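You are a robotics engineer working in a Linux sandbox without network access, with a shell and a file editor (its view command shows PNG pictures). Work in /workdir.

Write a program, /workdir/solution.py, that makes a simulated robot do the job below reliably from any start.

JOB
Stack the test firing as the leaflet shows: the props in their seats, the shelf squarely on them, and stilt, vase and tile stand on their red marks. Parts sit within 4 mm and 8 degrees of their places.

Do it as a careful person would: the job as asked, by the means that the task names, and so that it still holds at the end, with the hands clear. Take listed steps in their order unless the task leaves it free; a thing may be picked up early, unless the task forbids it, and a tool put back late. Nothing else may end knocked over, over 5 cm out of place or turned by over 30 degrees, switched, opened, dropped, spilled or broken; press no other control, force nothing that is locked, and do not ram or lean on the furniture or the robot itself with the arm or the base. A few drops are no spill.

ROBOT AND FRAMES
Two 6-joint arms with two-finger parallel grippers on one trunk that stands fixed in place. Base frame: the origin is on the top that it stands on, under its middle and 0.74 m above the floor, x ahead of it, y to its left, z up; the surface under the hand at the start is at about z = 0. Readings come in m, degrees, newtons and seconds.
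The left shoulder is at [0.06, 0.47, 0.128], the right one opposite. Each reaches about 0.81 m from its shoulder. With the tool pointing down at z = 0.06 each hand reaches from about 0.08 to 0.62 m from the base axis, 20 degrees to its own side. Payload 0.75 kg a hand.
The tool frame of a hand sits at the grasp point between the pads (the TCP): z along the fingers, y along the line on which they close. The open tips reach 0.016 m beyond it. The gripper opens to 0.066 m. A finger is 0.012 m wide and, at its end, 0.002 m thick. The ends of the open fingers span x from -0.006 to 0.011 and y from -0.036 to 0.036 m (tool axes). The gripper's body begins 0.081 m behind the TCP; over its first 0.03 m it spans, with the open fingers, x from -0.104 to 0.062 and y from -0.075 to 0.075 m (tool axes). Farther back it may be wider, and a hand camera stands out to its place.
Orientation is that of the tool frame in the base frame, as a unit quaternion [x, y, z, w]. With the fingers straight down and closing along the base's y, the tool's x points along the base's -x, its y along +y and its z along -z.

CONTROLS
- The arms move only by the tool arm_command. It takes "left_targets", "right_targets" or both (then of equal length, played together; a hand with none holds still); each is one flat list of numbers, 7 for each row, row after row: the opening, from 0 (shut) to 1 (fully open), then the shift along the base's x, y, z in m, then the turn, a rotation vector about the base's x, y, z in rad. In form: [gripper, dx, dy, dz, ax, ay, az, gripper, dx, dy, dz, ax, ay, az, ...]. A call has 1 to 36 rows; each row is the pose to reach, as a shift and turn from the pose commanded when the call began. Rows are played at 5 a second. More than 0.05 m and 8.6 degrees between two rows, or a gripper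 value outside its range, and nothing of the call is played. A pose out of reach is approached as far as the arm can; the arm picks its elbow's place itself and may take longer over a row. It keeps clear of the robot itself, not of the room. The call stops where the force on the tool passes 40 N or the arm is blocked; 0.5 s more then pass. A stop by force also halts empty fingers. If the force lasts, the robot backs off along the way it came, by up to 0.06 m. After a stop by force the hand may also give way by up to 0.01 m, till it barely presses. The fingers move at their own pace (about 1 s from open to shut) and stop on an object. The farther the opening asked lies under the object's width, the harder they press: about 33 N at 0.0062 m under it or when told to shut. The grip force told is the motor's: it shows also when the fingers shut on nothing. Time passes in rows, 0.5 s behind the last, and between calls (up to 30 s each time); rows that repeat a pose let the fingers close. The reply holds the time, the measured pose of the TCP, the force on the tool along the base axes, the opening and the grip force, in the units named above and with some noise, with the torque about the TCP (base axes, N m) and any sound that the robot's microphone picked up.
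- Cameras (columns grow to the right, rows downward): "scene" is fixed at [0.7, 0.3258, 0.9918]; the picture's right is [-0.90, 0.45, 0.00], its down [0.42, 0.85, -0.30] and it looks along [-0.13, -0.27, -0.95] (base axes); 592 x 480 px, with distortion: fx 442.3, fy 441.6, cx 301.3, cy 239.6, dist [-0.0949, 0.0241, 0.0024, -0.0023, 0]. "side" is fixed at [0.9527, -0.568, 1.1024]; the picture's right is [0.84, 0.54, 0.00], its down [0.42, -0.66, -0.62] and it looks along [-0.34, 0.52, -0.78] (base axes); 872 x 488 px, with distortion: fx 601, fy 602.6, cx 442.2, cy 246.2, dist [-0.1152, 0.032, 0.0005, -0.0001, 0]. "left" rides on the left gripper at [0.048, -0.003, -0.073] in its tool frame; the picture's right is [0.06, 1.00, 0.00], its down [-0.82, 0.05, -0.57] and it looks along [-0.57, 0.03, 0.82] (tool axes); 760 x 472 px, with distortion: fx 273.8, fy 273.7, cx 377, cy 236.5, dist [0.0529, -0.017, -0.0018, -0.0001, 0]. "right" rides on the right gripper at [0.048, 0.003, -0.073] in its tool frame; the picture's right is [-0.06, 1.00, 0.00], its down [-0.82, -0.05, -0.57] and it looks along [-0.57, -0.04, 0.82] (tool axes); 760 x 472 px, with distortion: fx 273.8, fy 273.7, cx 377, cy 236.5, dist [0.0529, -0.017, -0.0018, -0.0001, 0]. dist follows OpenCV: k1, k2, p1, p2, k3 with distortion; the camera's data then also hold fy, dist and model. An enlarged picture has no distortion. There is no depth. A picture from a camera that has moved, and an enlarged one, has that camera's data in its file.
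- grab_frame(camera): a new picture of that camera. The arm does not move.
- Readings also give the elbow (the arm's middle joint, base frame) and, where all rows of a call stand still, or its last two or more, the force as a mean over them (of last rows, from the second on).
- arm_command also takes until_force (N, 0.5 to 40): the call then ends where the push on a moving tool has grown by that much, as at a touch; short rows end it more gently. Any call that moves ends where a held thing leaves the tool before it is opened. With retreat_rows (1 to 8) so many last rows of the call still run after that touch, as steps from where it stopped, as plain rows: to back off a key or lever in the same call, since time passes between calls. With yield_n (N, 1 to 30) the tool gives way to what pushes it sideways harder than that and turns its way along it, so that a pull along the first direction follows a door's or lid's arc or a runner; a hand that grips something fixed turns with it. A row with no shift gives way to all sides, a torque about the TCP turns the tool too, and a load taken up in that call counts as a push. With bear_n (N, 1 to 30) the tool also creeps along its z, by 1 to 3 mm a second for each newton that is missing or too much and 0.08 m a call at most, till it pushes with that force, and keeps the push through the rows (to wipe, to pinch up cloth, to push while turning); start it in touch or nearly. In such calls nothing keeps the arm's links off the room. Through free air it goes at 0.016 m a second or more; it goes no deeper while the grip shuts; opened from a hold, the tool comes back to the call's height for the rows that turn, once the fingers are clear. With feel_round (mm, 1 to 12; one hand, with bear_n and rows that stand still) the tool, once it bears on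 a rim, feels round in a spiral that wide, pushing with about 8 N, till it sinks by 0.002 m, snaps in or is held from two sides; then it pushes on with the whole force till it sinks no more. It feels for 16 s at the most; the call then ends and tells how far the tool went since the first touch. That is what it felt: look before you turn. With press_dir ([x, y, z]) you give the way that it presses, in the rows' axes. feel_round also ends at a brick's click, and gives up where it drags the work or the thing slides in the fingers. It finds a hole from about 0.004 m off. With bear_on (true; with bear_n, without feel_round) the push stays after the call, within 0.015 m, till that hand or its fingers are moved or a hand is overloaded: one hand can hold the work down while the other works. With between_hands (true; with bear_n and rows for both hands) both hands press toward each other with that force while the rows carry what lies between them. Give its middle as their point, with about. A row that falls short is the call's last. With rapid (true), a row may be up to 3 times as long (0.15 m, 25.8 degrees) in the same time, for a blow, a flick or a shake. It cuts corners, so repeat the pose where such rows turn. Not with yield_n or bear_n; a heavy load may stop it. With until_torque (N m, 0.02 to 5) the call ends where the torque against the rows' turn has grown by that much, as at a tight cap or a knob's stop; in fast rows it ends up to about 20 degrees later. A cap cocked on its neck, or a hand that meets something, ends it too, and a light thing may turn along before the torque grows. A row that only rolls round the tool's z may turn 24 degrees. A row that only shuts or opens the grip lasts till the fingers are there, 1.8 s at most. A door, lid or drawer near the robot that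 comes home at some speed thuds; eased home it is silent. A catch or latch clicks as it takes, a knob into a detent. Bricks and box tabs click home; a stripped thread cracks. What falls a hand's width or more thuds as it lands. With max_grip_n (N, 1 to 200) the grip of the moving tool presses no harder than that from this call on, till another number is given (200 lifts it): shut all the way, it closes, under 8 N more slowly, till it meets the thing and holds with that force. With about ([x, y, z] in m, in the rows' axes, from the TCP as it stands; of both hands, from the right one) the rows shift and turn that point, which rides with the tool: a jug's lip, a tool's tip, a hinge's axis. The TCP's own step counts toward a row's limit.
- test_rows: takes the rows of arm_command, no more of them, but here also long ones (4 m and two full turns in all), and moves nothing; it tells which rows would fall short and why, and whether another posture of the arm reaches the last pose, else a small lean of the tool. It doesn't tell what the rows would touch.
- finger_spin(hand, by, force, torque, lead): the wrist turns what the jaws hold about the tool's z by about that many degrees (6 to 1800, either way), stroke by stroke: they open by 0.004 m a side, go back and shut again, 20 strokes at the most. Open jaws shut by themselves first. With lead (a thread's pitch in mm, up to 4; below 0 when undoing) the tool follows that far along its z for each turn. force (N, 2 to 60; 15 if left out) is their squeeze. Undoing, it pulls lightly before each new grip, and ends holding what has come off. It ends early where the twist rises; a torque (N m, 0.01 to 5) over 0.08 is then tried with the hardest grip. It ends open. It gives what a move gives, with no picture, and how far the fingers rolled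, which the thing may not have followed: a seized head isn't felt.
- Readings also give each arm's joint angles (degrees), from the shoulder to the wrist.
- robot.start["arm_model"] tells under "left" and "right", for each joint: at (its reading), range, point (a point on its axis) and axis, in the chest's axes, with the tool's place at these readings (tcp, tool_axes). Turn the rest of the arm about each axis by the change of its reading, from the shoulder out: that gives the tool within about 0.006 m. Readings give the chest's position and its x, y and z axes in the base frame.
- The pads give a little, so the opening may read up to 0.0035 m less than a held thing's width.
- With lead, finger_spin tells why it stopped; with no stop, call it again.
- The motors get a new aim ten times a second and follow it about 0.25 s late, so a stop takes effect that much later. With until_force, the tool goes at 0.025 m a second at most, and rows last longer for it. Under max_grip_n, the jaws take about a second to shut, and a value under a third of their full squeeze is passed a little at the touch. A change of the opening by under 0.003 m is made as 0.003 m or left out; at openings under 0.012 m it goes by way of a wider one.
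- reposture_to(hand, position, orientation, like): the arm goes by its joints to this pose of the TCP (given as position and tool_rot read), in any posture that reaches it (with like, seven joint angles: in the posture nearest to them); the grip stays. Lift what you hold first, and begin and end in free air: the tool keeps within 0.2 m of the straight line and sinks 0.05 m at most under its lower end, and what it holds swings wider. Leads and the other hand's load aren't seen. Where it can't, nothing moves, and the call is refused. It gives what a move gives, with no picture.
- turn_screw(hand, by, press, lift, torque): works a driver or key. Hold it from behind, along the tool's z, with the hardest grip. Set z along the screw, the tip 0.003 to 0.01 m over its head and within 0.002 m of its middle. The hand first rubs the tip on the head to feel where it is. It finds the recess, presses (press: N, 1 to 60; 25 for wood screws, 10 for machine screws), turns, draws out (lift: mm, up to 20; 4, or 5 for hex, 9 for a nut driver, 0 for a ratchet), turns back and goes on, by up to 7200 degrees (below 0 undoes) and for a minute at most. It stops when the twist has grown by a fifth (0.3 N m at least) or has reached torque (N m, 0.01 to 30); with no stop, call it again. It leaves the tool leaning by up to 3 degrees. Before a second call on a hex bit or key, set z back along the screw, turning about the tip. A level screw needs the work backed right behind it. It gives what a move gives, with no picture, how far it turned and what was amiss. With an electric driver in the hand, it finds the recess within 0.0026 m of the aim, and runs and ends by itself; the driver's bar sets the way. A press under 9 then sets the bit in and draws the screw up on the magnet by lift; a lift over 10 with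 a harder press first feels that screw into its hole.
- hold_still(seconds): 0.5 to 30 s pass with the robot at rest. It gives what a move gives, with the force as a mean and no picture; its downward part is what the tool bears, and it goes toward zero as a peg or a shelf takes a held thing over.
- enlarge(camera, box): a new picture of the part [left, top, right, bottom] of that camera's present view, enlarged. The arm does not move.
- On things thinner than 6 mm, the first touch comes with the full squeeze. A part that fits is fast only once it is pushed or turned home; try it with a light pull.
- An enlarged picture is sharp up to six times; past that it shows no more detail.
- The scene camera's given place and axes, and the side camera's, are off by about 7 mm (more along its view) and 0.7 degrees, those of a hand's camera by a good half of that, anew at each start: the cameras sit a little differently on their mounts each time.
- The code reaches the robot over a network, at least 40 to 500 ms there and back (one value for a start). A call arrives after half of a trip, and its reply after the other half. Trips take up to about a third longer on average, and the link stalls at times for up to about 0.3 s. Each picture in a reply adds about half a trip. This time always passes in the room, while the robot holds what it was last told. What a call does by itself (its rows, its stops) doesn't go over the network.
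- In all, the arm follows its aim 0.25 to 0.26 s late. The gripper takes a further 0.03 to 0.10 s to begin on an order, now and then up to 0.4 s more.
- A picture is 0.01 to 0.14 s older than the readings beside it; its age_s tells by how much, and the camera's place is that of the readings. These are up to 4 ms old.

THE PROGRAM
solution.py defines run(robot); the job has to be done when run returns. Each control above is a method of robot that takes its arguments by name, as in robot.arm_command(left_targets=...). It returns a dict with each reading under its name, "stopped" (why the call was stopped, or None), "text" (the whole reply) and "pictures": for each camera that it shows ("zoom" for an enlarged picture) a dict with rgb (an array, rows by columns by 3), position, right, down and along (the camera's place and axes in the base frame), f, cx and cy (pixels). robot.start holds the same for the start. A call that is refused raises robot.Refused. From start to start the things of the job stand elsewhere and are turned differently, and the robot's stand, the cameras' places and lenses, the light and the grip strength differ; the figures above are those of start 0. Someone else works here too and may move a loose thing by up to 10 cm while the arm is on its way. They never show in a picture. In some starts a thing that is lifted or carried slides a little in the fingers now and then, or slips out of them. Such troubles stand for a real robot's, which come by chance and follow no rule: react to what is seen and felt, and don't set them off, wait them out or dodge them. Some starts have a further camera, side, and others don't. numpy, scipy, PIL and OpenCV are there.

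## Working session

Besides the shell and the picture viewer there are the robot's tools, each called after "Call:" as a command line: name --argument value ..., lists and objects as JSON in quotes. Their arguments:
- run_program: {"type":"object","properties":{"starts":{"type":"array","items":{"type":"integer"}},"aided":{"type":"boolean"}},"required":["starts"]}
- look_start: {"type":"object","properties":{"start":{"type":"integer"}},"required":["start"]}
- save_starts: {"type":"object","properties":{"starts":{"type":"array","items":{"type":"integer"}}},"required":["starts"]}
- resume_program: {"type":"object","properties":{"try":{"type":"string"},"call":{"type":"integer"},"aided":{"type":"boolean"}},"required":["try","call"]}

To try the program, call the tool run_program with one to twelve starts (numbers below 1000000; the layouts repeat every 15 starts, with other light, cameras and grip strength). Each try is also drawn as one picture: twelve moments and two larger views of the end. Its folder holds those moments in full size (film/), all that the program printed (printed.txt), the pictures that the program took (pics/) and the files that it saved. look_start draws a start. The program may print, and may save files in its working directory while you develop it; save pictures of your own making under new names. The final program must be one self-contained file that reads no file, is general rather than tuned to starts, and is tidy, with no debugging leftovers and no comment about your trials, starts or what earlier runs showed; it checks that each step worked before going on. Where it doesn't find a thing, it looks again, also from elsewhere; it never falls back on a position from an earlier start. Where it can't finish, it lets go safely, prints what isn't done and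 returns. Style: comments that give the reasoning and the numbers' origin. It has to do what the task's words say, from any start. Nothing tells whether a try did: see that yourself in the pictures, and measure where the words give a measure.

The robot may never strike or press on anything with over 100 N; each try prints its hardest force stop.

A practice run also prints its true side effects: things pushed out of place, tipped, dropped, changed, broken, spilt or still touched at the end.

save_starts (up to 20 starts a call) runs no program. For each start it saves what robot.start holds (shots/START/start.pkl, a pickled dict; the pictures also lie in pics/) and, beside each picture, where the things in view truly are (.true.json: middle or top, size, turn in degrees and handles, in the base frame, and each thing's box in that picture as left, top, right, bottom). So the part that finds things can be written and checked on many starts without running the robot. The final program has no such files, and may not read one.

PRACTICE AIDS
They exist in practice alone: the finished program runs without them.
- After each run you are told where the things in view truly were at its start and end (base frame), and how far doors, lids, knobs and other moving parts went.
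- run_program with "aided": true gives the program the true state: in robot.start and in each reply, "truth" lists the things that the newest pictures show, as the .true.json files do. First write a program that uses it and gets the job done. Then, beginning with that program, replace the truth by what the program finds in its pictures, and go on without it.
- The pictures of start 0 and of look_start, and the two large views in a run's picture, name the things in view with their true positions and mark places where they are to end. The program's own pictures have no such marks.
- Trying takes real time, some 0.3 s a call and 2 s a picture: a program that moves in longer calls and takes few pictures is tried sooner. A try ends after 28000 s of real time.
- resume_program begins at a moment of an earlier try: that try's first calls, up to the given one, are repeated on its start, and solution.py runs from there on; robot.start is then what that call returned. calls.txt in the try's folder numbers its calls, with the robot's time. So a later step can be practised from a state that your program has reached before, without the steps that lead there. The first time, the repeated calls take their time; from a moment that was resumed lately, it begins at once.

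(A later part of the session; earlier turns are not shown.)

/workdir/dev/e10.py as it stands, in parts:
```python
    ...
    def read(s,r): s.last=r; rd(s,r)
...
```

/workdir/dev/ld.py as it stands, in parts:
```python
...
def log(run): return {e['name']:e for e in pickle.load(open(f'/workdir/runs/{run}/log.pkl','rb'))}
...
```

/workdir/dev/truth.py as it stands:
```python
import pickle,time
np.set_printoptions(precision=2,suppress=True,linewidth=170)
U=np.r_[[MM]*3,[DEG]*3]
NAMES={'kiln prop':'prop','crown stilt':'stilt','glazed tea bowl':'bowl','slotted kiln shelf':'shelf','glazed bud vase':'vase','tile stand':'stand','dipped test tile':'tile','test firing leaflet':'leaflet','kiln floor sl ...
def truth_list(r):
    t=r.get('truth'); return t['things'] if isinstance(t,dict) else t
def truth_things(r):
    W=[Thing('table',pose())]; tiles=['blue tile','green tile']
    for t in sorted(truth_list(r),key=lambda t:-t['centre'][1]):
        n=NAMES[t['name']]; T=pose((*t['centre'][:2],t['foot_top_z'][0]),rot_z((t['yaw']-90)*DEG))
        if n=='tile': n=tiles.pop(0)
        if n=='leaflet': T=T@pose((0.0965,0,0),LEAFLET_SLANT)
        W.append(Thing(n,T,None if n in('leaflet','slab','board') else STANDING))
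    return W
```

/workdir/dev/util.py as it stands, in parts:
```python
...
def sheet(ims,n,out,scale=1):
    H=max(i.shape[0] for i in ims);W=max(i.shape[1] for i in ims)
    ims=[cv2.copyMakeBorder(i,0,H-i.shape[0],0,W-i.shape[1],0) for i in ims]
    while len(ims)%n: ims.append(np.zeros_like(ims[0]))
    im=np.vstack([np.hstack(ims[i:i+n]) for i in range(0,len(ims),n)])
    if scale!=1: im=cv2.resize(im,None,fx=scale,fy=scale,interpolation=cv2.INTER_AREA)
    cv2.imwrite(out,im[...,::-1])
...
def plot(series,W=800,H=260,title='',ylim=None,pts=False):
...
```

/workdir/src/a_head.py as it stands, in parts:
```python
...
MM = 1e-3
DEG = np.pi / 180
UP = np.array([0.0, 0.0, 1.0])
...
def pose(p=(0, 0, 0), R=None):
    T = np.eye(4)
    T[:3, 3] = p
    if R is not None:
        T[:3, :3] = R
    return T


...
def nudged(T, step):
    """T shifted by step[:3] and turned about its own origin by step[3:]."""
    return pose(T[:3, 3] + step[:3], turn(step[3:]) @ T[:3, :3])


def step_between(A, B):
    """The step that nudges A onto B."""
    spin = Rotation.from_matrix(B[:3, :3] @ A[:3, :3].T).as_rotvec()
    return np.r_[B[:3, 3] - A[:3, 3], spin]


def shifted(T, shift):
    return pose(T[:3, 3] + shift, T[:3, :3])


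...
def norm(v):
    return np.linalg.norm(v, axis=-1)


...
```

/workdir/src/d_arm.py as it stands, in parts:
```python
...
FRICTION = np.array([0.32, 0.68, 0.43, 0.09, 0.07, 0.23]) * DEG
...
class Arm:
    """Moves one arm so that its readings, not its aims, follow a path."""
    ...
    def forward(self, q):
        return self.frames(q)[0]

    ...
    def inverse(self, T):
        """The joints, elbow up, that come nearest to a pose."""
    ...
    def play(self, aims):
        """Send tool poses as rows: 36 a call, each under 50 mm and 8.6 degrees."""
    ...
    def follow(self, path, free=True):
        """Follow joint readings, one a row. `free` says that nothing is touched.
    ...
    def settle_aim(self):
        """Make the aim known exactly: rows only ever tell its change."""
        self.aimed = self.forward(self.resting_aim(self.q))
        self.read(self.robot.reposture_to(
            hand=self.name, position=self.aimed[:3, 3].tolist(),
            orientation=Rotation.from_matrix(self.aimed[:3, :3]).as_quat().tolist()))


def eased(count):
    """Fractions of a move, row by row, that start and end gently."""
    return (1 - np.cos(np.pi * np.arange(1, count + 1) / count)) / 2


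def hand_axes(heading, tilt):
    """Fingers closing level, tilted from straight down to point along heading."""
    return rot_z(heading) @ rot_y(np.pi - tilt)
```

```bash
cd /workdir; cat > dev/t15.py <<'E'
exec(open('/workdir/dev/ld.py').read())
L=pickle.load(open(sorted(glob.glob('/workdir/runs/*/log.pkl'))[-1],'rb'))
class R: start=_start
a=Arm(R,'left'); ims=[]
for sp in dict.fromkeys(l['tag'][0] for l in L):
    S=[l for l in L if l['tag'][0]==sp]
    c=np.array([step_between(a.forward(l['qt']),a.forward(l['q'])) for l in S])/U
    e=np.array([l['q']-l['qt'] for l in S])/DEG
    rad=c[:,0]*np.cos(-40*DEG)+c[:,1]*np.sin(-40*DEG); tan=-c[:,0]*np.sin(-40*DEG)+c[:,1]*np.cos(-40*DEG)
    k=np.arange(len(S))+np.arange(len(S))//16*4
    ims.append(plot([(k,rad),(k,tan),(k,c[:,2])],title=f'{sp} rad tan z',pts=True,H=230,ylim=(-2,2))); ims.append(plot([(k,e[:,j]) for j in range(6)],title='joints',pts=True,H=230,ylim=(-.4,.4)))
    print(sp,S[-1]['give'].T/DEG)
sheet(ims,2,'/workdir/v/a.png')
E
python dev/t15.py
```

```text
0.5 [[-0.17  0.51 -0.06  0.02 -0.02 -0.07]
 [ 0.29  0.72  0.43  0.09  0.07  0.23]]
0.565 [[ 0.26  0.47 -0.3  -0.09  0.23  0.28]
 [ 0.28  0.76  0.46  0.08  0.07  0.23]]
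0.585 [[ 0.14  0.21 -0.17 -0.22 -0.03  0.35]
 [ 0.26  0.77  0.37  0.08  0.07  0.22]]
0.594 [[ 0.17  0.5  -0.25 -0.12  0.17  0.24]
 [ 0.26  0.76  0.33  0.08  0.06  0.23]]
```

View /workdir/v/a.png

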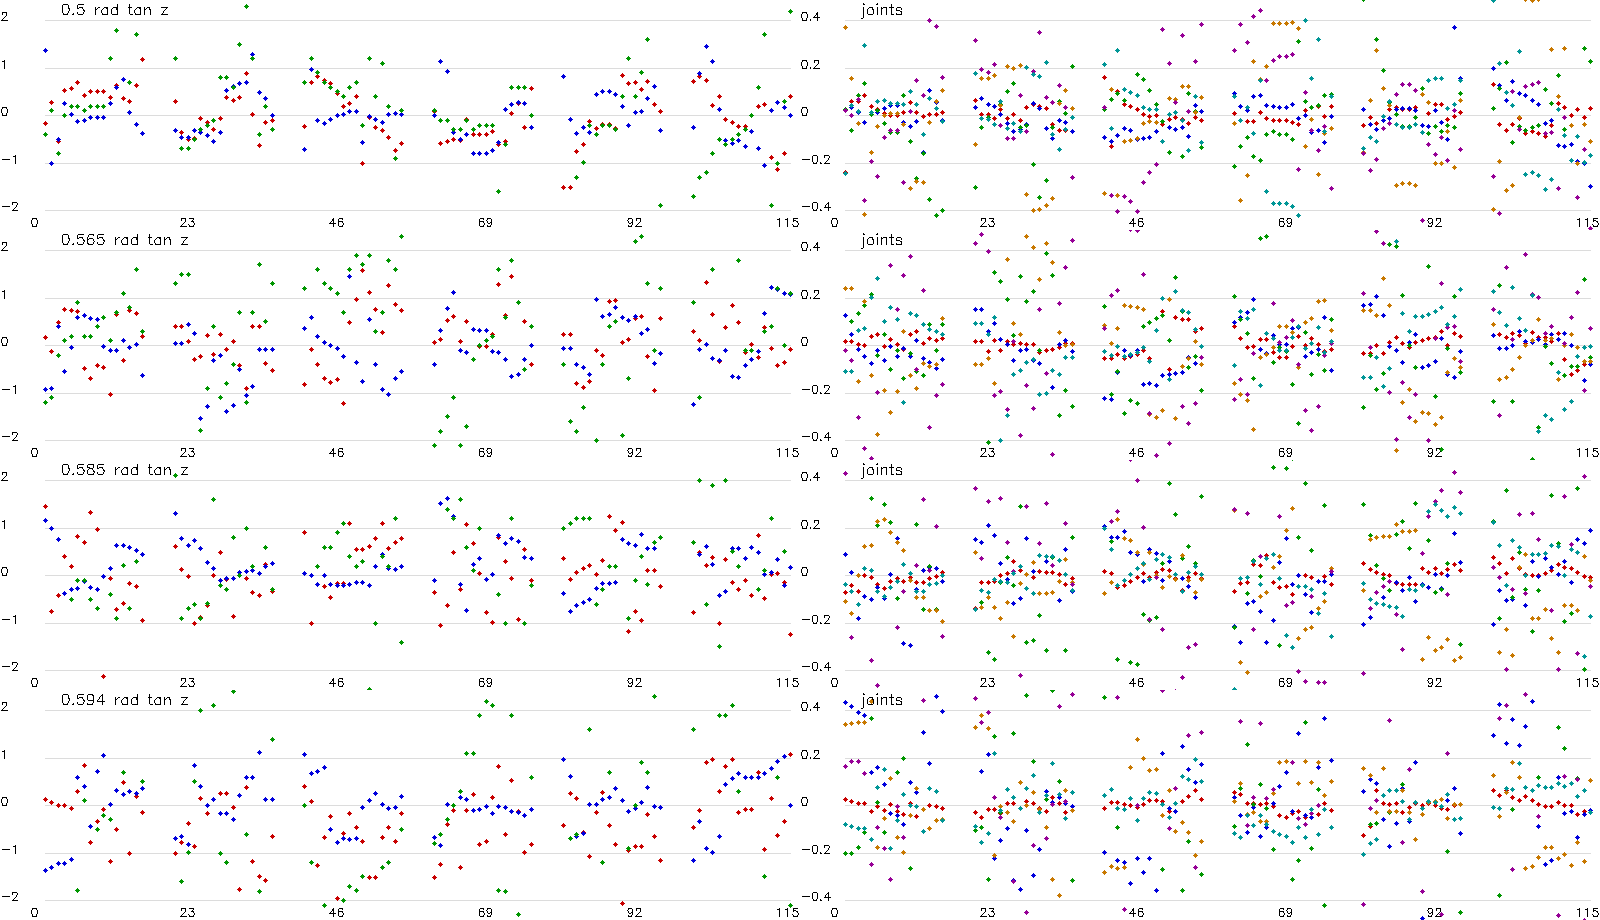

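```bash
cd /workdir; cat > /tmp/x.py <<'E'
exec(open('/workdir/dev/ld.py').read())
L=pickle.load(open(sorted(glob.glob('/workdir/runs/*/log.pkl'))[-1],'rb'))
class R: start=_start
a=Arm(R,'left'); D=[]
for p,l in zip(L,L[1:]):
    if p['tag'][:2]!=l['tag'][:2]: continue
    s=step_between(a.forward(p['c']),a.forward(l['c']))/U
    d=((l['q']-p['q'])-(l['c']-p['c']))/DEG
    D.append((norm(s[:3]),norm(s[3:]),*d,l['tag'][0]))
D=np.array(D)
ims=[]
for j in (3,4,5):
    ims.append(plot([(D[:,0],D[:,2+j])],title=f'j{j+1} vs shift',pts=True,H=260,ylim=(-.8,.8))); ims.append(plot([(D[:,1],D[:,2+j])],title='vs turn',pts=True,H=260,ylim=(-.8,.8)))
sheet(ims,2,'/workdir/v/a.png')
for l in L[:32]: print(l['tag'][1:],(l['c']+l['sag']-l['qt'])/DEG,(l['q']-l['qt'])/DEG,round(l['t'],1))
E
python /tmp/x.py
```

```text
(0, 'hold') [-0.31  0.53 -0.49 -0.02 -0.07  0.04] [-0.24  0.02  0.03  0.37  0.02 -0.25] 33.1
(0, 'hold') [ 0.38 -0.13 -0.16 -0.05 -0.07  0.33] [ 0.06  0.03 -0.06  0.16  0.    0.04] 34.0
(0, 'hold') [-0.16 -0.2   0.13 -0.08 -0.07  0.  ] [ 0.06  0.01  0.08 -0.03  0.07  0.02] 35.0
(0, 'hold') [-0.17 -0.11 -0.33 -0.07 -0.09  0.04] [ 0.09 -0.03  0.13 -0.42 -0.36  0.3 ] 36.0
(0, 'hold') [-0.27  0.06 -0.52 -0.04 -0.06 -0.19] [ 0.04  0.01  0.   -0.16 -0.19  0.01] 37.0
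(0, 'hold') [-0.14 -0.11 -0.13 -0.01 -0.03  0.02] [ 0.02  0.01  0.02 -0.05 -0.26  0.06] 38.0
(0, 'hold') [-0.11 -0.11 -0.18  0.   -0.   -0.09] [ 0.01  0.03 -0.03  0.   -0.09  0.06] 39.0
(0, 'hold') [-0.07 -0.19 -0.01 -0.    0.02 -0.12] [ 0.    0.04 -0.07  0.01 -0.07  0.05] 39.9
(0, 'hold') [-0.04 -0.25  0.12 -0.    0.04 -0.11] [ 0.    0.04 -0.07  0.01 -0.07  0.05] 40.9
(0, 'hold') [-0.04 -0.26  0.14 -0.    0.06 -0.13] [ 0.01 -0.03  0.08 -0.04 -0.28  0.05] 41.9
(0, 'down') [-0.08  0.19  0.05  0.01  0.09 -0.13] [ 0.05 -0.05 -0.11 -0.31  0.02  0.1 ] 42.9
(0, 'down') [-0.21  0.27  0.33  0.01  0.09 -0.24] [ 0.01 -0.03 -0.26 -0.28  0.15  0.05] 43.9
(0, 'down') [-0.08  0.18  0.33  0.01  0.09 -0.13] [-0.   -0.16 -0.16 -0.28  0.08 -0.08] 44.9
(0, 'down') [-0.04  0.49  0.33  0.01  0.09  0.12] [ 0.    0.11 -0.36 -0.03  0.4   0.07] 45.8
(0, 'down') [-0.05 -0.34  0.33  0.01  0.09 -0.18] [ 0.    0.05 -0.42  0.06  0.38  0.03] 46.8
(0, 'down') [-0.06 -0.13  0.33  0.01  0.09 -0.1 ] [ 0.01 -0.02 -0.4   0.1   0.16 -0.03] 47.8
(1, 'hold') [-0.26 -0.2   0.45 -0.01  0.01 -0.26] [ 0.06  0.03 -0.3  -0.12  0.32  0.18] 53.4
(1, 'hold') [-0.22 -0.3   0.48  0.02 -0.02 -0.29] [ 0.01  0.07 -0.05  0.16  0.2  -0.01] 55.0
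(1, 'hold') [-0.05 -0.48  0.2  -0.01 -0.05 -0.03] [ 0.    0.05 -0.01  0.16  0.18 -0.01] 56.6
(1, 'hold') [-0.04 -0.38  0.07 -0.04 -0.08 -0.02] [-0.01  0.04 -0.04  0.17  0.22 -0.04] 58.1
(1, 'hold') [ 0.01 -0.37  0.17 -0.07 -0.11  0.03] [ 0.02  0.01  0.05  0.04 -0.04  0.06] 59.7
(1, 'hold') [-0.11 -0.23 -0.09 -0.08 -0.09 -0.18] [-0.01 -0.03  0.1   0.21 -0.1  -0.06] 61.3
(1, 'hold') [ 0.01 -0.07 -0.29 -0.11 -0.06  0.07] [ 0.   -0.07  0.14  0.2  -0.1  -0.03] 62.9
(1, 'hold') [-0.04  0.09 -0.42 -0.14 -0.04  0.04] [-0.02 -0.06 -0.05  0.21  0.08 -0.07] 64.5
(1, 'hold') [ 0.04  0.07  0.16 -0.17 -0.06  0.12] [ 0.03 -0.04 -0.04 -0.33 -0.07  0.2 ] 66.1
(1, 'hold') [-0.13  0.    0.15 -0.14 -0.04 -0.27] [ 0.04  0.05 -0.21 -0.4   0.18  0.17] 67.6
(1, 'down') [-0.18 -0.21  0.49 -0.11 -0.07 -0.3 ] [ 0.04  0.03 -0.35 -0.4   0.35  0.16] 69.2
(1, 'down') [-0.16 -0.11  0.49 -0.11 -0.07 -0.3 ] [ 0.03 -0.06 -0.28 -0.38  0.08  0.22] 70.8
(1, 'down') [-0.13  0.22  0.49 -0.11 -0.07 -0.3 ] [-0.04 -0.1  -0.05 -0.35  0.05 -0.08] 72.4
(1, 'down') [ 0.07  0.39  0.49 -0.11 -0.07  0.09] [-0.06 -0.02  0.06  0.05  0.13 -0.14] 74.0
(1, 'down') [ 0.14  0.09  0.25 -0.11 -0.07  0.15] [-0.06 -0.03  0.01  0.1   0.03 -0.06] 75.6
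(1, 'down') [ 0.15  0.13  0.41 -0.11 -0.07  0.05] [-0.01 -0.07  0.21  0.03 -0.26 -0.01] 77.2
```

View /workdir/v/a.png

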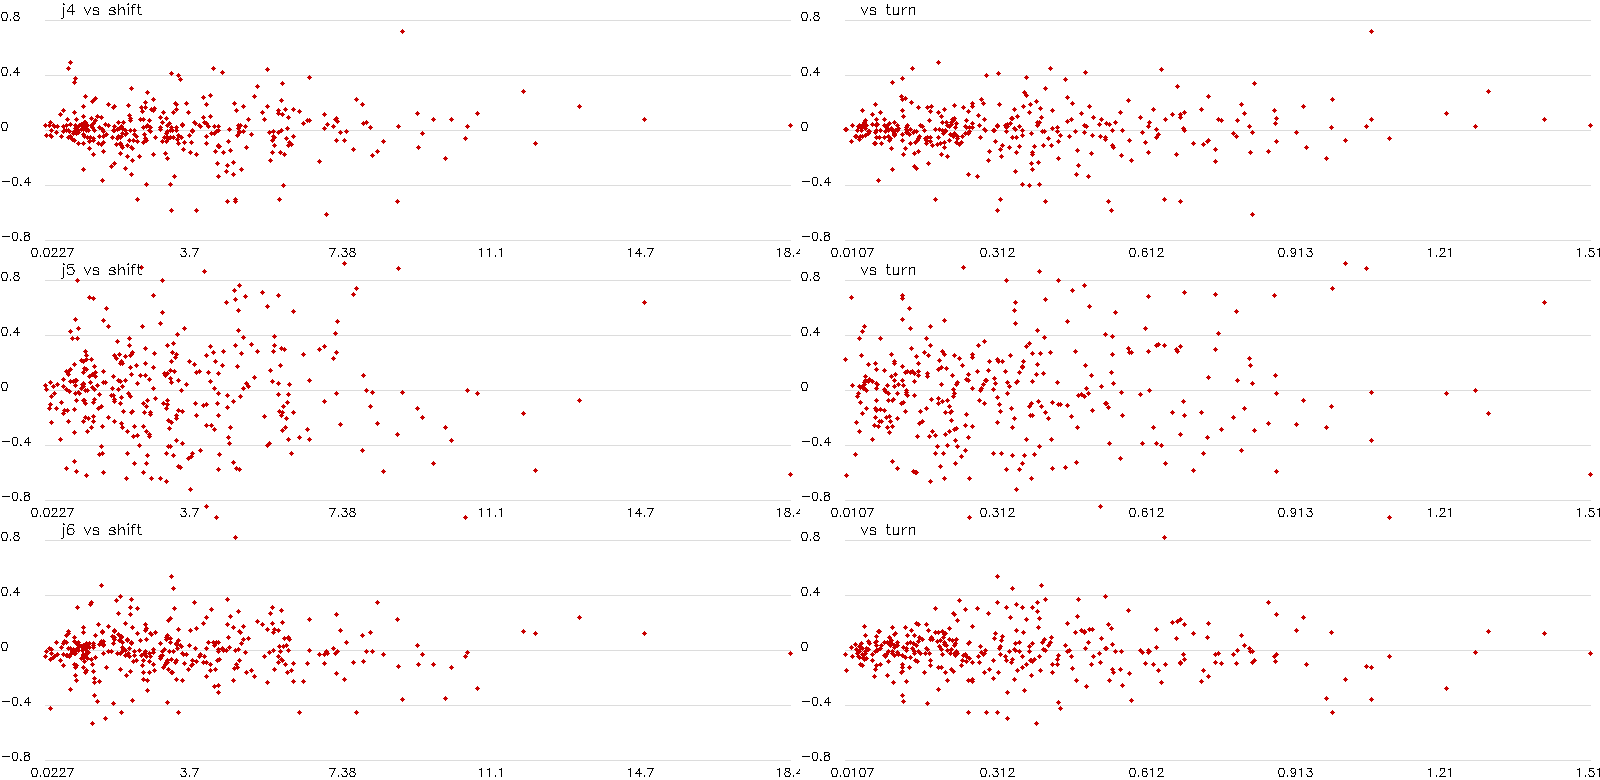

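```bash
cd /workdir; cat > /tmp/x.py <<'E'
exec(open('/workdir/dev/ld.py').read())
L=pickle.load(open(sorted(glob.glob('/workdir/runs/*/log.pkl'))[-1],'rb'))
class R: start=_start
a=Arm(R,'left'); D=[]
for i,(p,l) in enumerate(zip(L,L[1:])):
    if p['tag'][:2]!=l['tag'][:2]: continue
    s=step_between(a.forward(p['c']),a.forward(l['c']))/U
    m=step_between(a.forward(p['q']),a.forward(l['q']))/U
    d=((l['q']-p['q'])-(l['c']-p['c']))/DEG
    if l['tag'][0]==0.5 and l['tag'][1] in (2,3,4) : print(f"{l['t']:.1f} aim {norm(s[:3]):.1f} {norm(s[3:]):.2f} moved {m} dq {(l['q']-p['q'])/DEG}")
E
python /tmp/x.py
```

```text
83.7 aim 6.5 0.38 moved [ 1.8   0.7   0.5  -0.44 -0.07  0.14] dq [-0.29 -0.02  0.04  0.44 -0.37 -0.27]
84.9 aim 5.9 0.38 moved [-0.6  -0.9  -0.3   0.2  -0.19 -0.04] dq [ 0.23  0.03  0.02 -0.45 -0.07  0.33]
86.1 aim 4.9 0.27 moved [-0.1  -0.   -0.2  -0.07  0.14 -0.04] dq [-0.05  0.03 -0.03  0.23  0.07 -0.16]
87.2 aim 1.0 0.10 moved [ 0.   0.1 -0.1 -0.  -0.   0. ] dq [-0.01 -0.01  0.03  0.01 -0.02 -0.01]
88.5 aim 0.4 0.04 moved [-0.1  0.2 -0.1  0.   0.  -0. ] dq [-0.01 -0.04  0.08  0.01 -0.04 -0.01]
89.6 aim 0.8 0.05 moved [-0.2   0.2  -0.1   0.04  0.1  -0.01] dq [-0.02  0.   -0.02  0.06  0.12 -0.05]
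90.8 aim 0.6 0.09 moved [ 0.1  0.   0.2 -0.  -0.   0. ] dq [-0.01  0.01 -0.05  0.01  0.04 -0.01]
92.0 aim 0.8 0.13 moved [ 0.1 -0.1  0.1  0.   0.  -0. ] dq [ 0.    0.02 -0.06 -0.    0.03  0.  ]
93.2 aim 0.8 0.13 moved [-1.5   0.4  -0.9   0.11  0.61 -0.  ] dq [-0.04  0.04 -0.07  0.39  0.57 -0.14]
94.4 aim 4.3 0.39 moved [ 1.1  -0.2   0.4  -0.02 -0.38  0.02] dq [ 0.02  0.02 -0.   -0.29 -0.32  0.12]
95.6 aim 2.6 0.21 moved [-0.2  0.1 -1.8  0.  -0.  -0. ] dq [ 0.01  0.03  0.3  -0.   -0.33  0.01]
96.8 aim 1.0 0.21 moved [-0.1  -0.   -0.3   0.04  0.1  -0.01] dq [-0.01  0.05 -0.06  0.06  0.11 -0.03]
97.9 aim 2.6 0.21 moved [ 0.    0.2  -1.9  -0.01 -0.11 -0.09] dq [-0.01  0.01  0.39 -0.   -0.49 -0.13]
99.1 aim 1.9 0.33 moved [-0.2   0.2  -2.1   0.16  0.21  0.15] dq [ 0.03  0.17  0.05 -0.11  0.04  0.23]
100.3 aim 1.0 0.21 moved [ 0.1  -0.1   0.    0.02 -0.04 -0.14] dq [-0.01  0.02 -0.02  0.06 -0.01 -0.2 ]
106.2 aim 3.2 0.28 moved [ 0.2   1.3  -0.2   0.37 -0.13 -0.12] dq [-0.03 -0.06  0.08 -0.32  0.11 -0.1 ]
107.2 aim 2.1 0.23 moved [-0.1  -0.2  -0.   -0.13  0.05  0.08] dq [-0.01 -0.01  0.04  0.11 -0.07  0.06]
108.2 aim 0.6 0.15 moved [-0.8  -1.   -0.2  -0.26  0.33  0.  ] dq [ 0.    0.06 -0.08  0.48  0.11 -0.11]
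109.2 aim 1.4 0.24 moved [-0.1  -0.1   0.   -0.02  0.04  0.14] dq [ 0.03  0.01 -0.02 -0.07  0.03  0.22]
110.2 aim 1.2 0.35 moved [ 0.4  -0.2   0.2  -0.01 -0.29 -0.37] dq [-0.02 -0.04  0.11  0.05 -0.3  -0.47]
111.2 aim 1.2 0.40 moved [-0.5  -0.1  -0.2  -0.06  0.17  0.  ] dq [-0.01 -0.01  0.02  0.18  0.08 -0.05]
112.1 aim 0.3 0.05 moved [ 0.  -0.   0.1 -0.  -0.  -0. ] dq [ 0.   -0.   -0.01 -0.    0.02  0.  ]
113.1 aim 0.5 0.04 moved [0. 0. 0. 0. 0. 0.] dq [0. 0. 0. 0. 0. 0.]
114.1 aim 0.0 0.03 moved [ 0.1 -0.  -0.  -0.  -0.  -0. ] dq [-0.01  0.02 -0.02  0.01  0.01 -0.01]
115.1 aim 3.7 0.31 moved [-0.1   0.3  -2.4  -0.05 -0.13 -0.03] dq [-0.01 -0.02  0.55 -0.03 -0.66 -0.04]
116.0 aim 4.7 0.66 moved [ 0.5   0.5  -0.    0.12  0.02  0.55] dq [ 0.06  0.06 -0.12 -0.5   0.15  0.82]
117.0 aim 5.9 0.67 moved [ 0.5  -0.3   0.2  -0.16 -0.21 -0.15] dq [-0.04 -0.03  0.1   0.12 -0.33 -0.25]
118.0 aim 4.7 0.40 moved [ 0.2  -0.1  -1.    0.07 -0.14  0.04] dq [ 0.06  0.05  0.14 -0.23 -0.25  0.17]
119.0 aim 1.7 0.18 moved [-0.4   0.3  -1.    0.08  0.06 -0.26] dq [-0.04 -0.    0.17  0.17 -0.07 -0.39]
120.0 aim 2.4 0.27 moved [ 0.3  -0.9  -1.6  -0.17 -0.06  0.09] dq [ 0.05  0.15  0.13  0.02 -0.43  0.15]
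127.1 aim 4.0 0.32 moved [-0.6  -0.7   0.4  -0.24  0.09  0.05] dq [ 0.04 -0.06  0.05  0.22 -0.07  0.04]
128.7 aim 2.7 0.29 moved [ 0.4  -0.7   1.6  -0.27 -0.02  0.06] dq [-0.03 -0.02 -0.22  0.21  0.05 -0.01]
130.3 aim 1.1 0.10 moved [ 0.2  -0.    0.3   0.1  -0.04  0.03] dq [ 0.03  0.04 -0.13 -0.16  0.13  0.1 ]
131.9 aim 1.8 0.23 moved [ 0.3  -0.4   0.8  -0.04 -0.1   0.01] dq [ 0.03  0.01 -0.13 -0.07  0.02  0.06]
133.5 aim 2.1 0.26 moved [ 0.4   0.7  -0.2   0.36 -0.16 -0.16] dq [ 0.01  0.04 -0.05 -0.34  0.12 -0.1 ]
135.1 aim 0.8 0.26 moved [ 0.1 -0.   0.2 -0.  -0.  -0. ] dq [-0.01  0.01 -0.05  0.01  0.04 -0.01]
136.6 aim 1.0 0.11 moved [0. 0. 0. 0. 0. 0.] dq [0. 0. 0. 0. 0. 0.]
138.2 aim 0.1 0.05 moved [-0.1  0.  -0.1  0.   0.   0. ] dq [ 0.01 -0.01  0.04 -0.01 -0.03  0.01]
139.8 aim 0.7 0.11 moved [ 0.7  -0.9   0.7  -0.59 -0.14  0.13] dq [-0.08 -0.06  0.12  0.38 -0.55 -0.03]
141.4 aim 5.6 0.48 moved [-0.4  -0.2  -0.2   0.02  0.14  0.13] dq [ 0.05  0.04 -0.06 -0.04  0.15  0.22]
143.0 aim 4.5 0.48 moved [ 0.2   0.2  -1.8   0.23 -0.11 -0.09] dq [ 0.04  0.11  0.16 -0.26 -0.21  0.01]
144.6 aim 2.0 0.29 moved [-0.1  0.1 -0.5  0.  -0.  -0. ] dq [-0.   -0.01  0.11  0.   -0.1  -0.  ]
146.2 aim 2.9 0.20 moved [ 0.3   0.1  -0.3  -0.14 -0.07 -0.02] dq [-0.06 -0.03  0.15  0.13 -0.27 -0.12]
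147.8 aim 4.2 0.30 moved [-0.2   0.5  -5.9   0.54  0.42 -0.03] dq [ 0.01  0.51  0.12 -0.15  0.04  0.02]
149.3 aim 11.8 1.31 moved [-0.7  -0.6   0.4  -0.41  0.03  0.14] dq [ 0.02 -0.17  0.27  0.29 -0.34  0.1 ]
```

```bash
cd /workdir; cat > dev/e11.py <<'E'
import pickle
def run(robot):
    rng=np.random.default_rng(1); LOG=[]
    arms={n:Arm(robot,n) for n in('left','right')}
    rd=Arm.read
    def read(s,r): s.last=r; rd(s,r)
    Arm.read=read
    def jmove(a,T):
        q1=a.inverse(T); q0=a.q; d=step_between(a.told,T)
        n=int(np.ceil(1.6*max(norm(d[:3])/0.03,np.abs(q1-q0).sum()/(8*DEG))))+2
        a.follow([q0+(q1-q0)*f for f in eased(n)])
    for n,a in arms.items():
        jmove(a,pose((0.33,-a.side*0.55,0.24),hand_axes(0,0))); a.settle_aim()
    a=arms['left']
    def cmd(Ts,tag):
        a.play(Ts); r=a.last
        LOG.append(dict(tag=tag,c=a.inverse(Ts[-1]),q=a.q.copy(),jr=np.delete(r['left_joint angles'],2)*DEG,t=r['time'],elbow=r['left_elbow']))
    T0=pose((0.50,0.09,0.15),hand_axes(-40*DEG,30*DEG))
    for k in range(3):
        jmove(a,shifted(T0,UP*0.03)); jmove(a,T0)
        for n in range(16): cmd([a.aimed],'zero')
    for n in range(50): cmd([shifted(a.aimed,np.array([0,0,-0.25*MM]))],'mono')
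    jmove(a,shifted(T0,UP*0.03)); jmove(a,T0); A=a.aimed
    for amp in (0.5,1,1.5,2,3,5):
        for n in range(8): cmd([shifted(A,amp*MM*UP),A],'outback%g'%amp)
    c0=a.inverse(A); D=np.array([1,1.5,-1.5,1,1,1])*DEG
    for mode in ('on','off'):
        for k in range(32):
            s=(-1)**k
            cmd([a.forward(c0+s*D*f) for f in (-.5,0,.5,1,1,1)]+[a.forward(c0+s*D-s*np.sign(D)*FRICTION*(1,1,1,0,0,1))]*(mode=='off'),mode+str(s))
    pickle.dump(LOG,open('log.pkl','wb'))
E
cat src/a_head.py src/d_arm.py dev/e11.py > solution.py
cat > dev/t16.py <<'E'
exec(open('/workdir/dev/ld.py').read())
L=pickle.load(open(sorted(glob.glob('/workdir/runs/*/log.pkl'))[-1],'rb'))
class R: start=_start
a=Arm(R,'left'); ims=[]
for nm in('zero','mono','outback'):
    S=[l for l in L if l['tag'].startswith(nm)]
    c=np.array([step_between(a.forward(l['c']),a.forward(l['q'])) for l in S])/U; c-=c.mean(0)
    e=np.array([l['jr']-l['c'] for l in S])/DEG
    k=np.arange(len(S))
    ims.append(plot([(k,c[:,j]) for j in range(3)],title=nm+' xyz',H=270)); ims.append(plot([(k,e[:,j]) for j in range(6)],title=nm+' joints',H=270))
sheet(ims,2,'/workdir/v/a.png')
for t in ('on1','on-1','off1','off-1'):
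    S=[l for l in L if l['tag']==t][1:]
    e=np.array([l['jr']-l['c'] for l in S])/DEG
    c=np.array([step_between(a.forward(l['c']),a.forward(l['q'])) for l in S])/U
    print(t,e.mean(0),e.std(0),c.std(0))
E
```

```text
(no output)
```

Call:
run_program --starts '[0]'

```text
start 0: the program ran to its end; ended at 291 s after 225 calls; force stops 0; side effects: none; picture: runs/023_start0/film.png
truly, at the start (base frame, m): kiln prop middle [0.54, -0.205, 0.044], turned 90.0 degrees; kiln prop middle [0.528, -0.143, 0.044], turned 90.0 degrees; kiln prop middle [0.54, -0.081, 0.044], turned 90.0 degrees; crown stilt middle [0.54, 0.25, 0.019], turned 90.0 degrees; glazed tea bowl middle [0.54, 0.345, 0.03], turned 90.0 degrees; slotted kiln shelf middle [0.4, 0.325, 0.047], turned 90.0 degrees; glazed bud vase middle [0.385, -0.2, 0.047], turned 90.0 degrees; tile stand middle [0.457, -0.11, 0.021], turned 90.0 degrees; dipped test tile middle [0.37, -0.06, 0.042], turned 90.0 degrees; dipped test tile middle [0.37, -0.12, 0.042], turned 90.0 degrees; test firing leaflet middle [0.181, 0.025, 0.133], turned 89.0 degrees; kiln floor slab middle [0.435, 0.09, 0.027], turned 90.0 degrees; kiln ware board middle [0.455, 0.09, 0.021], turned 90.0 degrees
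truly, at the end (base frame, m): kiln prop middle [0.54, -0.205, 0.044], turned 90.0 degrees; kiln prop middle [0.528, -0.143, 0.044], turned 90.0 degrees; kiln prop middle [0.54, -0.081, 0.044], turned 90.0 degrees; crown stilt middle [0.54, 0.25, 0.019], turned 90.0 degrees; glazed tea bowl middle [0.54, 0.345, 0.03], turned 90.0 degrees; slotted kiln shelf middle [0.4, 0.325, 0.047], turned 90.0 degrees; glazed bud vase middle [0.385, -0.2, 0.047], turned 90.0 degrees; tile stand middle [0.457, -0.11, 0.021], turned 90.0 degrees; dipped test tile middle [0.37, -0.06, 0.042], turned 90.0 degrees; dipped test tile middle [0.37, -0.12, 0.042], turned 90.0 degrees; kiln floor slab middle [0.435, 0.09, 0.027], turned 90.0 degrees; kiln ware board middle [0.455, 0.09, 0.021], turned 90.0 degrees; test firing leaflet middle [0.181, 0.025, 0.133], turned 89.0 degrees
```

```bash
cd /workdir; python dev/t16.py
```

```text
on1 [-0.17  0.73  1.27 -0.27 -0.25 -0.22] [0.07 0.14 0.21 0.14 0.17 0.14] [0.59 0.54 0.81 0.1  0.11 0.1 ]
on-1 [ 0.24  2.17  0.39  0.23 -0.12  0.22] [0.13 0.11 0.25 0.14 0.22 0.18] [0.77 0.73 0.81 0.14 0.09 0.08]
off1 [ 0.08  1.38  0.82  0.03  0.05 -0.11] [0.09 0.12 0.19 0.17 0.13 0.2 ] [0.75 0.68 0.99 0.1  0.11 0.1 ]
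off-1 [-0.06  1.42  0.85 -0.05 -0.25 -0.04] [0.09 0.15 0.28 0.13 0.19 0.18] [0.94 0.64 0.59 0.15 0.1  0.11]
```

View /workdir/v/a.png

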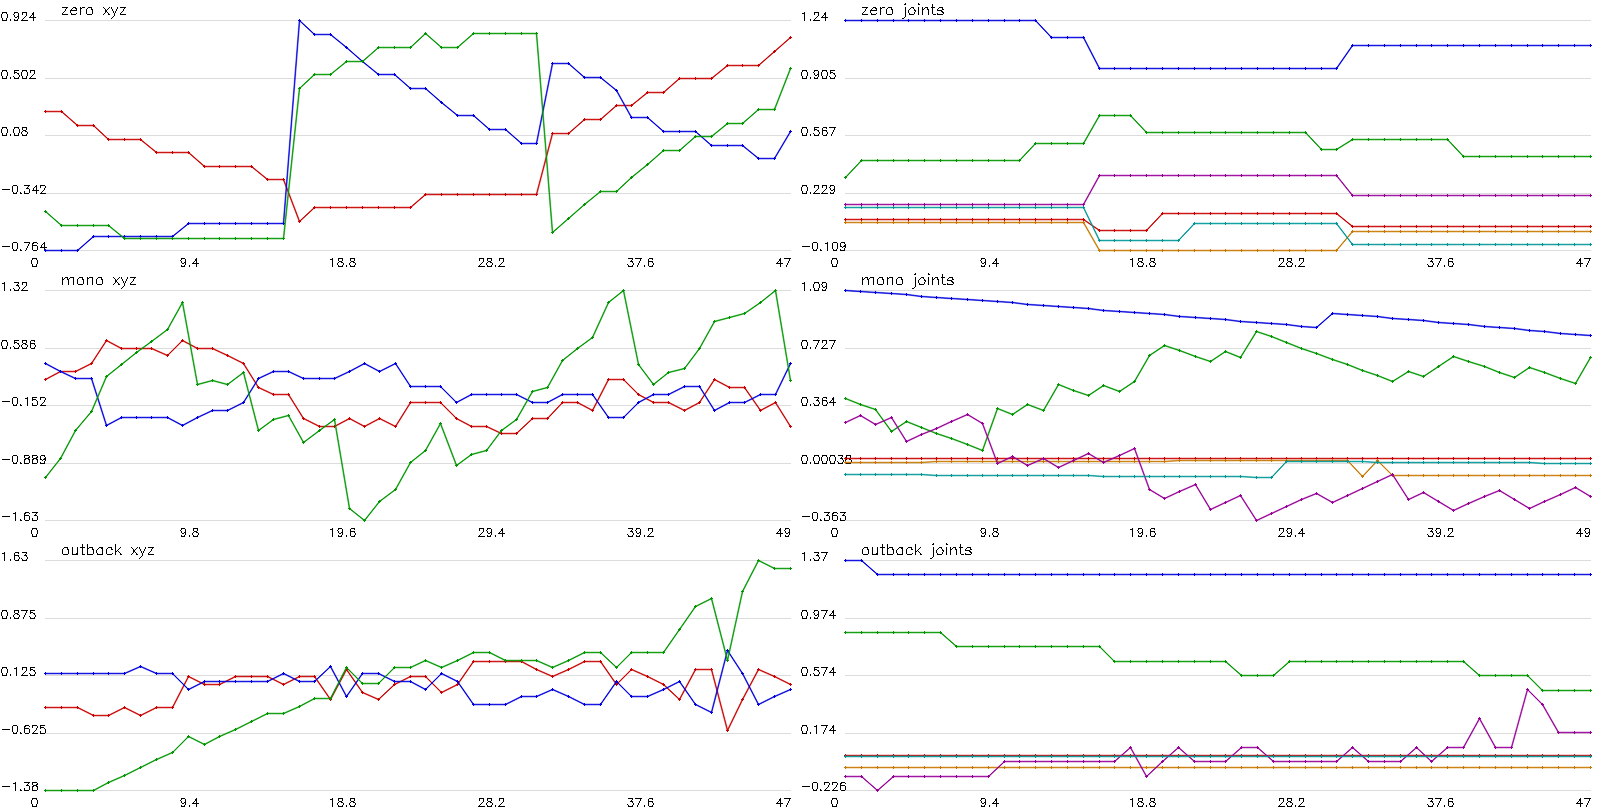

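```bash
cd /workdir; python - <<'E'
s=open('dev/e11.py').read()
i=s.index("    for k in range(3):\n        jmove(a,shifted(T0")
s=s[:i]+'''    jmove(a,T0); A=a.aimed
    for nm,ax in (('x',0),('y',1),('rz',5),('rx',3)):
        st=np.zeros(6); st[ax]=0.25*MM if ax<3 else 0.05*DEG
        for n in range(45): cmd([nudged(a.aimed,st)],'mono'+nm)
        jmove(a,T0)
    A=a.aimed
    for k in range(32):
        s=(-1)**k; cmd([shifted(A,s*f*15*MM*UP) for f in (-.5,0,.5,1,1)],'z%d'%s)
    for k in range(32):
        s=(-1)**k; cmd([shifted(A,s*f*15*MM*np.array([0,1,0])) for f in (-.5,0,.5,1,1)],'y%d'%s)
    pickle.dump(LOG,open('log.pkl','wb'))
'''
open('dev/e12.py','w').write(s)
s=open('dev/t16.py').read().replace("('zero','mono','outback')","('monox','monoy','monorz','monorx')").replace("('on1','on-1','off1','off-1')","('z1','z-1','y1','y-1')").replace('H=270','H=220')
open('dev/t17.py','w').write(s)
E
cat src/a_head.py src/d_arm.py dev/e12.py > solution.py
```

```text
(no output)
```

Call:
run_program --starts '[0]'

```text
start 0: the program ran to its end; ended at 281 s after 256 calls; force stops 0; side effects: none; picture: runs/024_start0/film.png
truly, at the start (base frame, m): kiln prop middle [0.54, -0.205, 0.044], turned 90.0 degrees; kiln prop middle [0.528, -0.143, 0.044], turned 90.0 degrees; kiln prop middle [0.54, -0.081, 0.044], turned 90.0 degrees; crown stilt middle [0.54, 0.25, 0.019], turned 90.0 degrees; glazed tea bowl middle [0.54, 0.345, 0.03], turned 90.0 degrees; slotted kiln shelf middle [0.4, 0.325, 0.047], turned 90.0 degrees; glazed bud vase middle [0.385, -0.2, 0.047], turned 90.0 degrees; tile stand middle [0.457, -0.11, 0.021], turned 90.0 degrees; dipped test tile middle [0.37, -0.06, 0.042], turned 90.0 degrees; dipped test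 tile middle [0.37, -0.12, 0.042], turned 90.0 degrees; test firing leaflet middle [0.181, 0.025, 0.133], turned 89.0 degrees; kiln floor slab middle [0.435, 0.09, 0.027], turned 90.0 degrees; kiln ware board middle [0.455, 0.09, 0.021], turned 90.0 degrees
truly, at the end (base frame, m): kiln prop middle [0.54, -0.205, 0.044], turned 90.0 degrees; kiln prop middle [0.528, -0.143, 0.044], turned 90.0 degrees; kiln prop middle [0.54, -0.081, 0.044], turned 90.0 degrees; crown stilt middle [0.54, 0.25, 0.019], turned 90.0 degrees; glazed tea bowl middle [0.54, 0.345, 0.03], turned 90.0 degrees; slotted kiln shelf middle [0.4, 0.325, 0.047], turned 90.0 degrees; glazed bud vase middle [0.385, -0.2, 0.047], turned 90.0 degrees; tile stand middle [0.457, -0.11, 0.021], turned 90.0 degrees; dipped test tile middle [0.37, -0.06, 0.042], turned 90.0 degrees; dipped test tile middle [0.37, -0.12, 0.042], turned 90.0 degrees; kiln floor slab middle [0.435, 0.09, 0.027], turned 90.0 degrees; kiln ware board middle [0.455, 0.09, 0.021], turned 90.0 degrees; test firing leaflet middle [0.181, 0.025, 0.133], turned 89.0 degrees
```

```bash
cd /workdir; python dev/t17.py
```

```text
z1 [ 0.07  0.91  2.24 -0.16 -0.28  0.21] [0.   0.04 0.36 0.03 0.23 0.05] [0.56 0.45 2.05 0.11 0.12 0.05]
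z-1 [ 0.07  0.09  1.04 -0.09  0.07  0.1 ] [0.   0.04 0.27 0.05 0.15 0.  ] [0.49 0.54 1.49 0.09 0.11 0.02]
y1 [ 0.31  1.43  1.01 -0.24  0.03  0.51] [0.12 0.15 0.26 0.09 0.16 0.16] [0.58 0.99 0.61 0.08 0.04 0.06]
y-1 [-0.19 -0.09  2.17  0.04 -0.29 -0.16] [0.12 0.19 0.32 0.07 0.16 0.15] [1.03 1.02 0.65 0.01 0.02 0.07]
```

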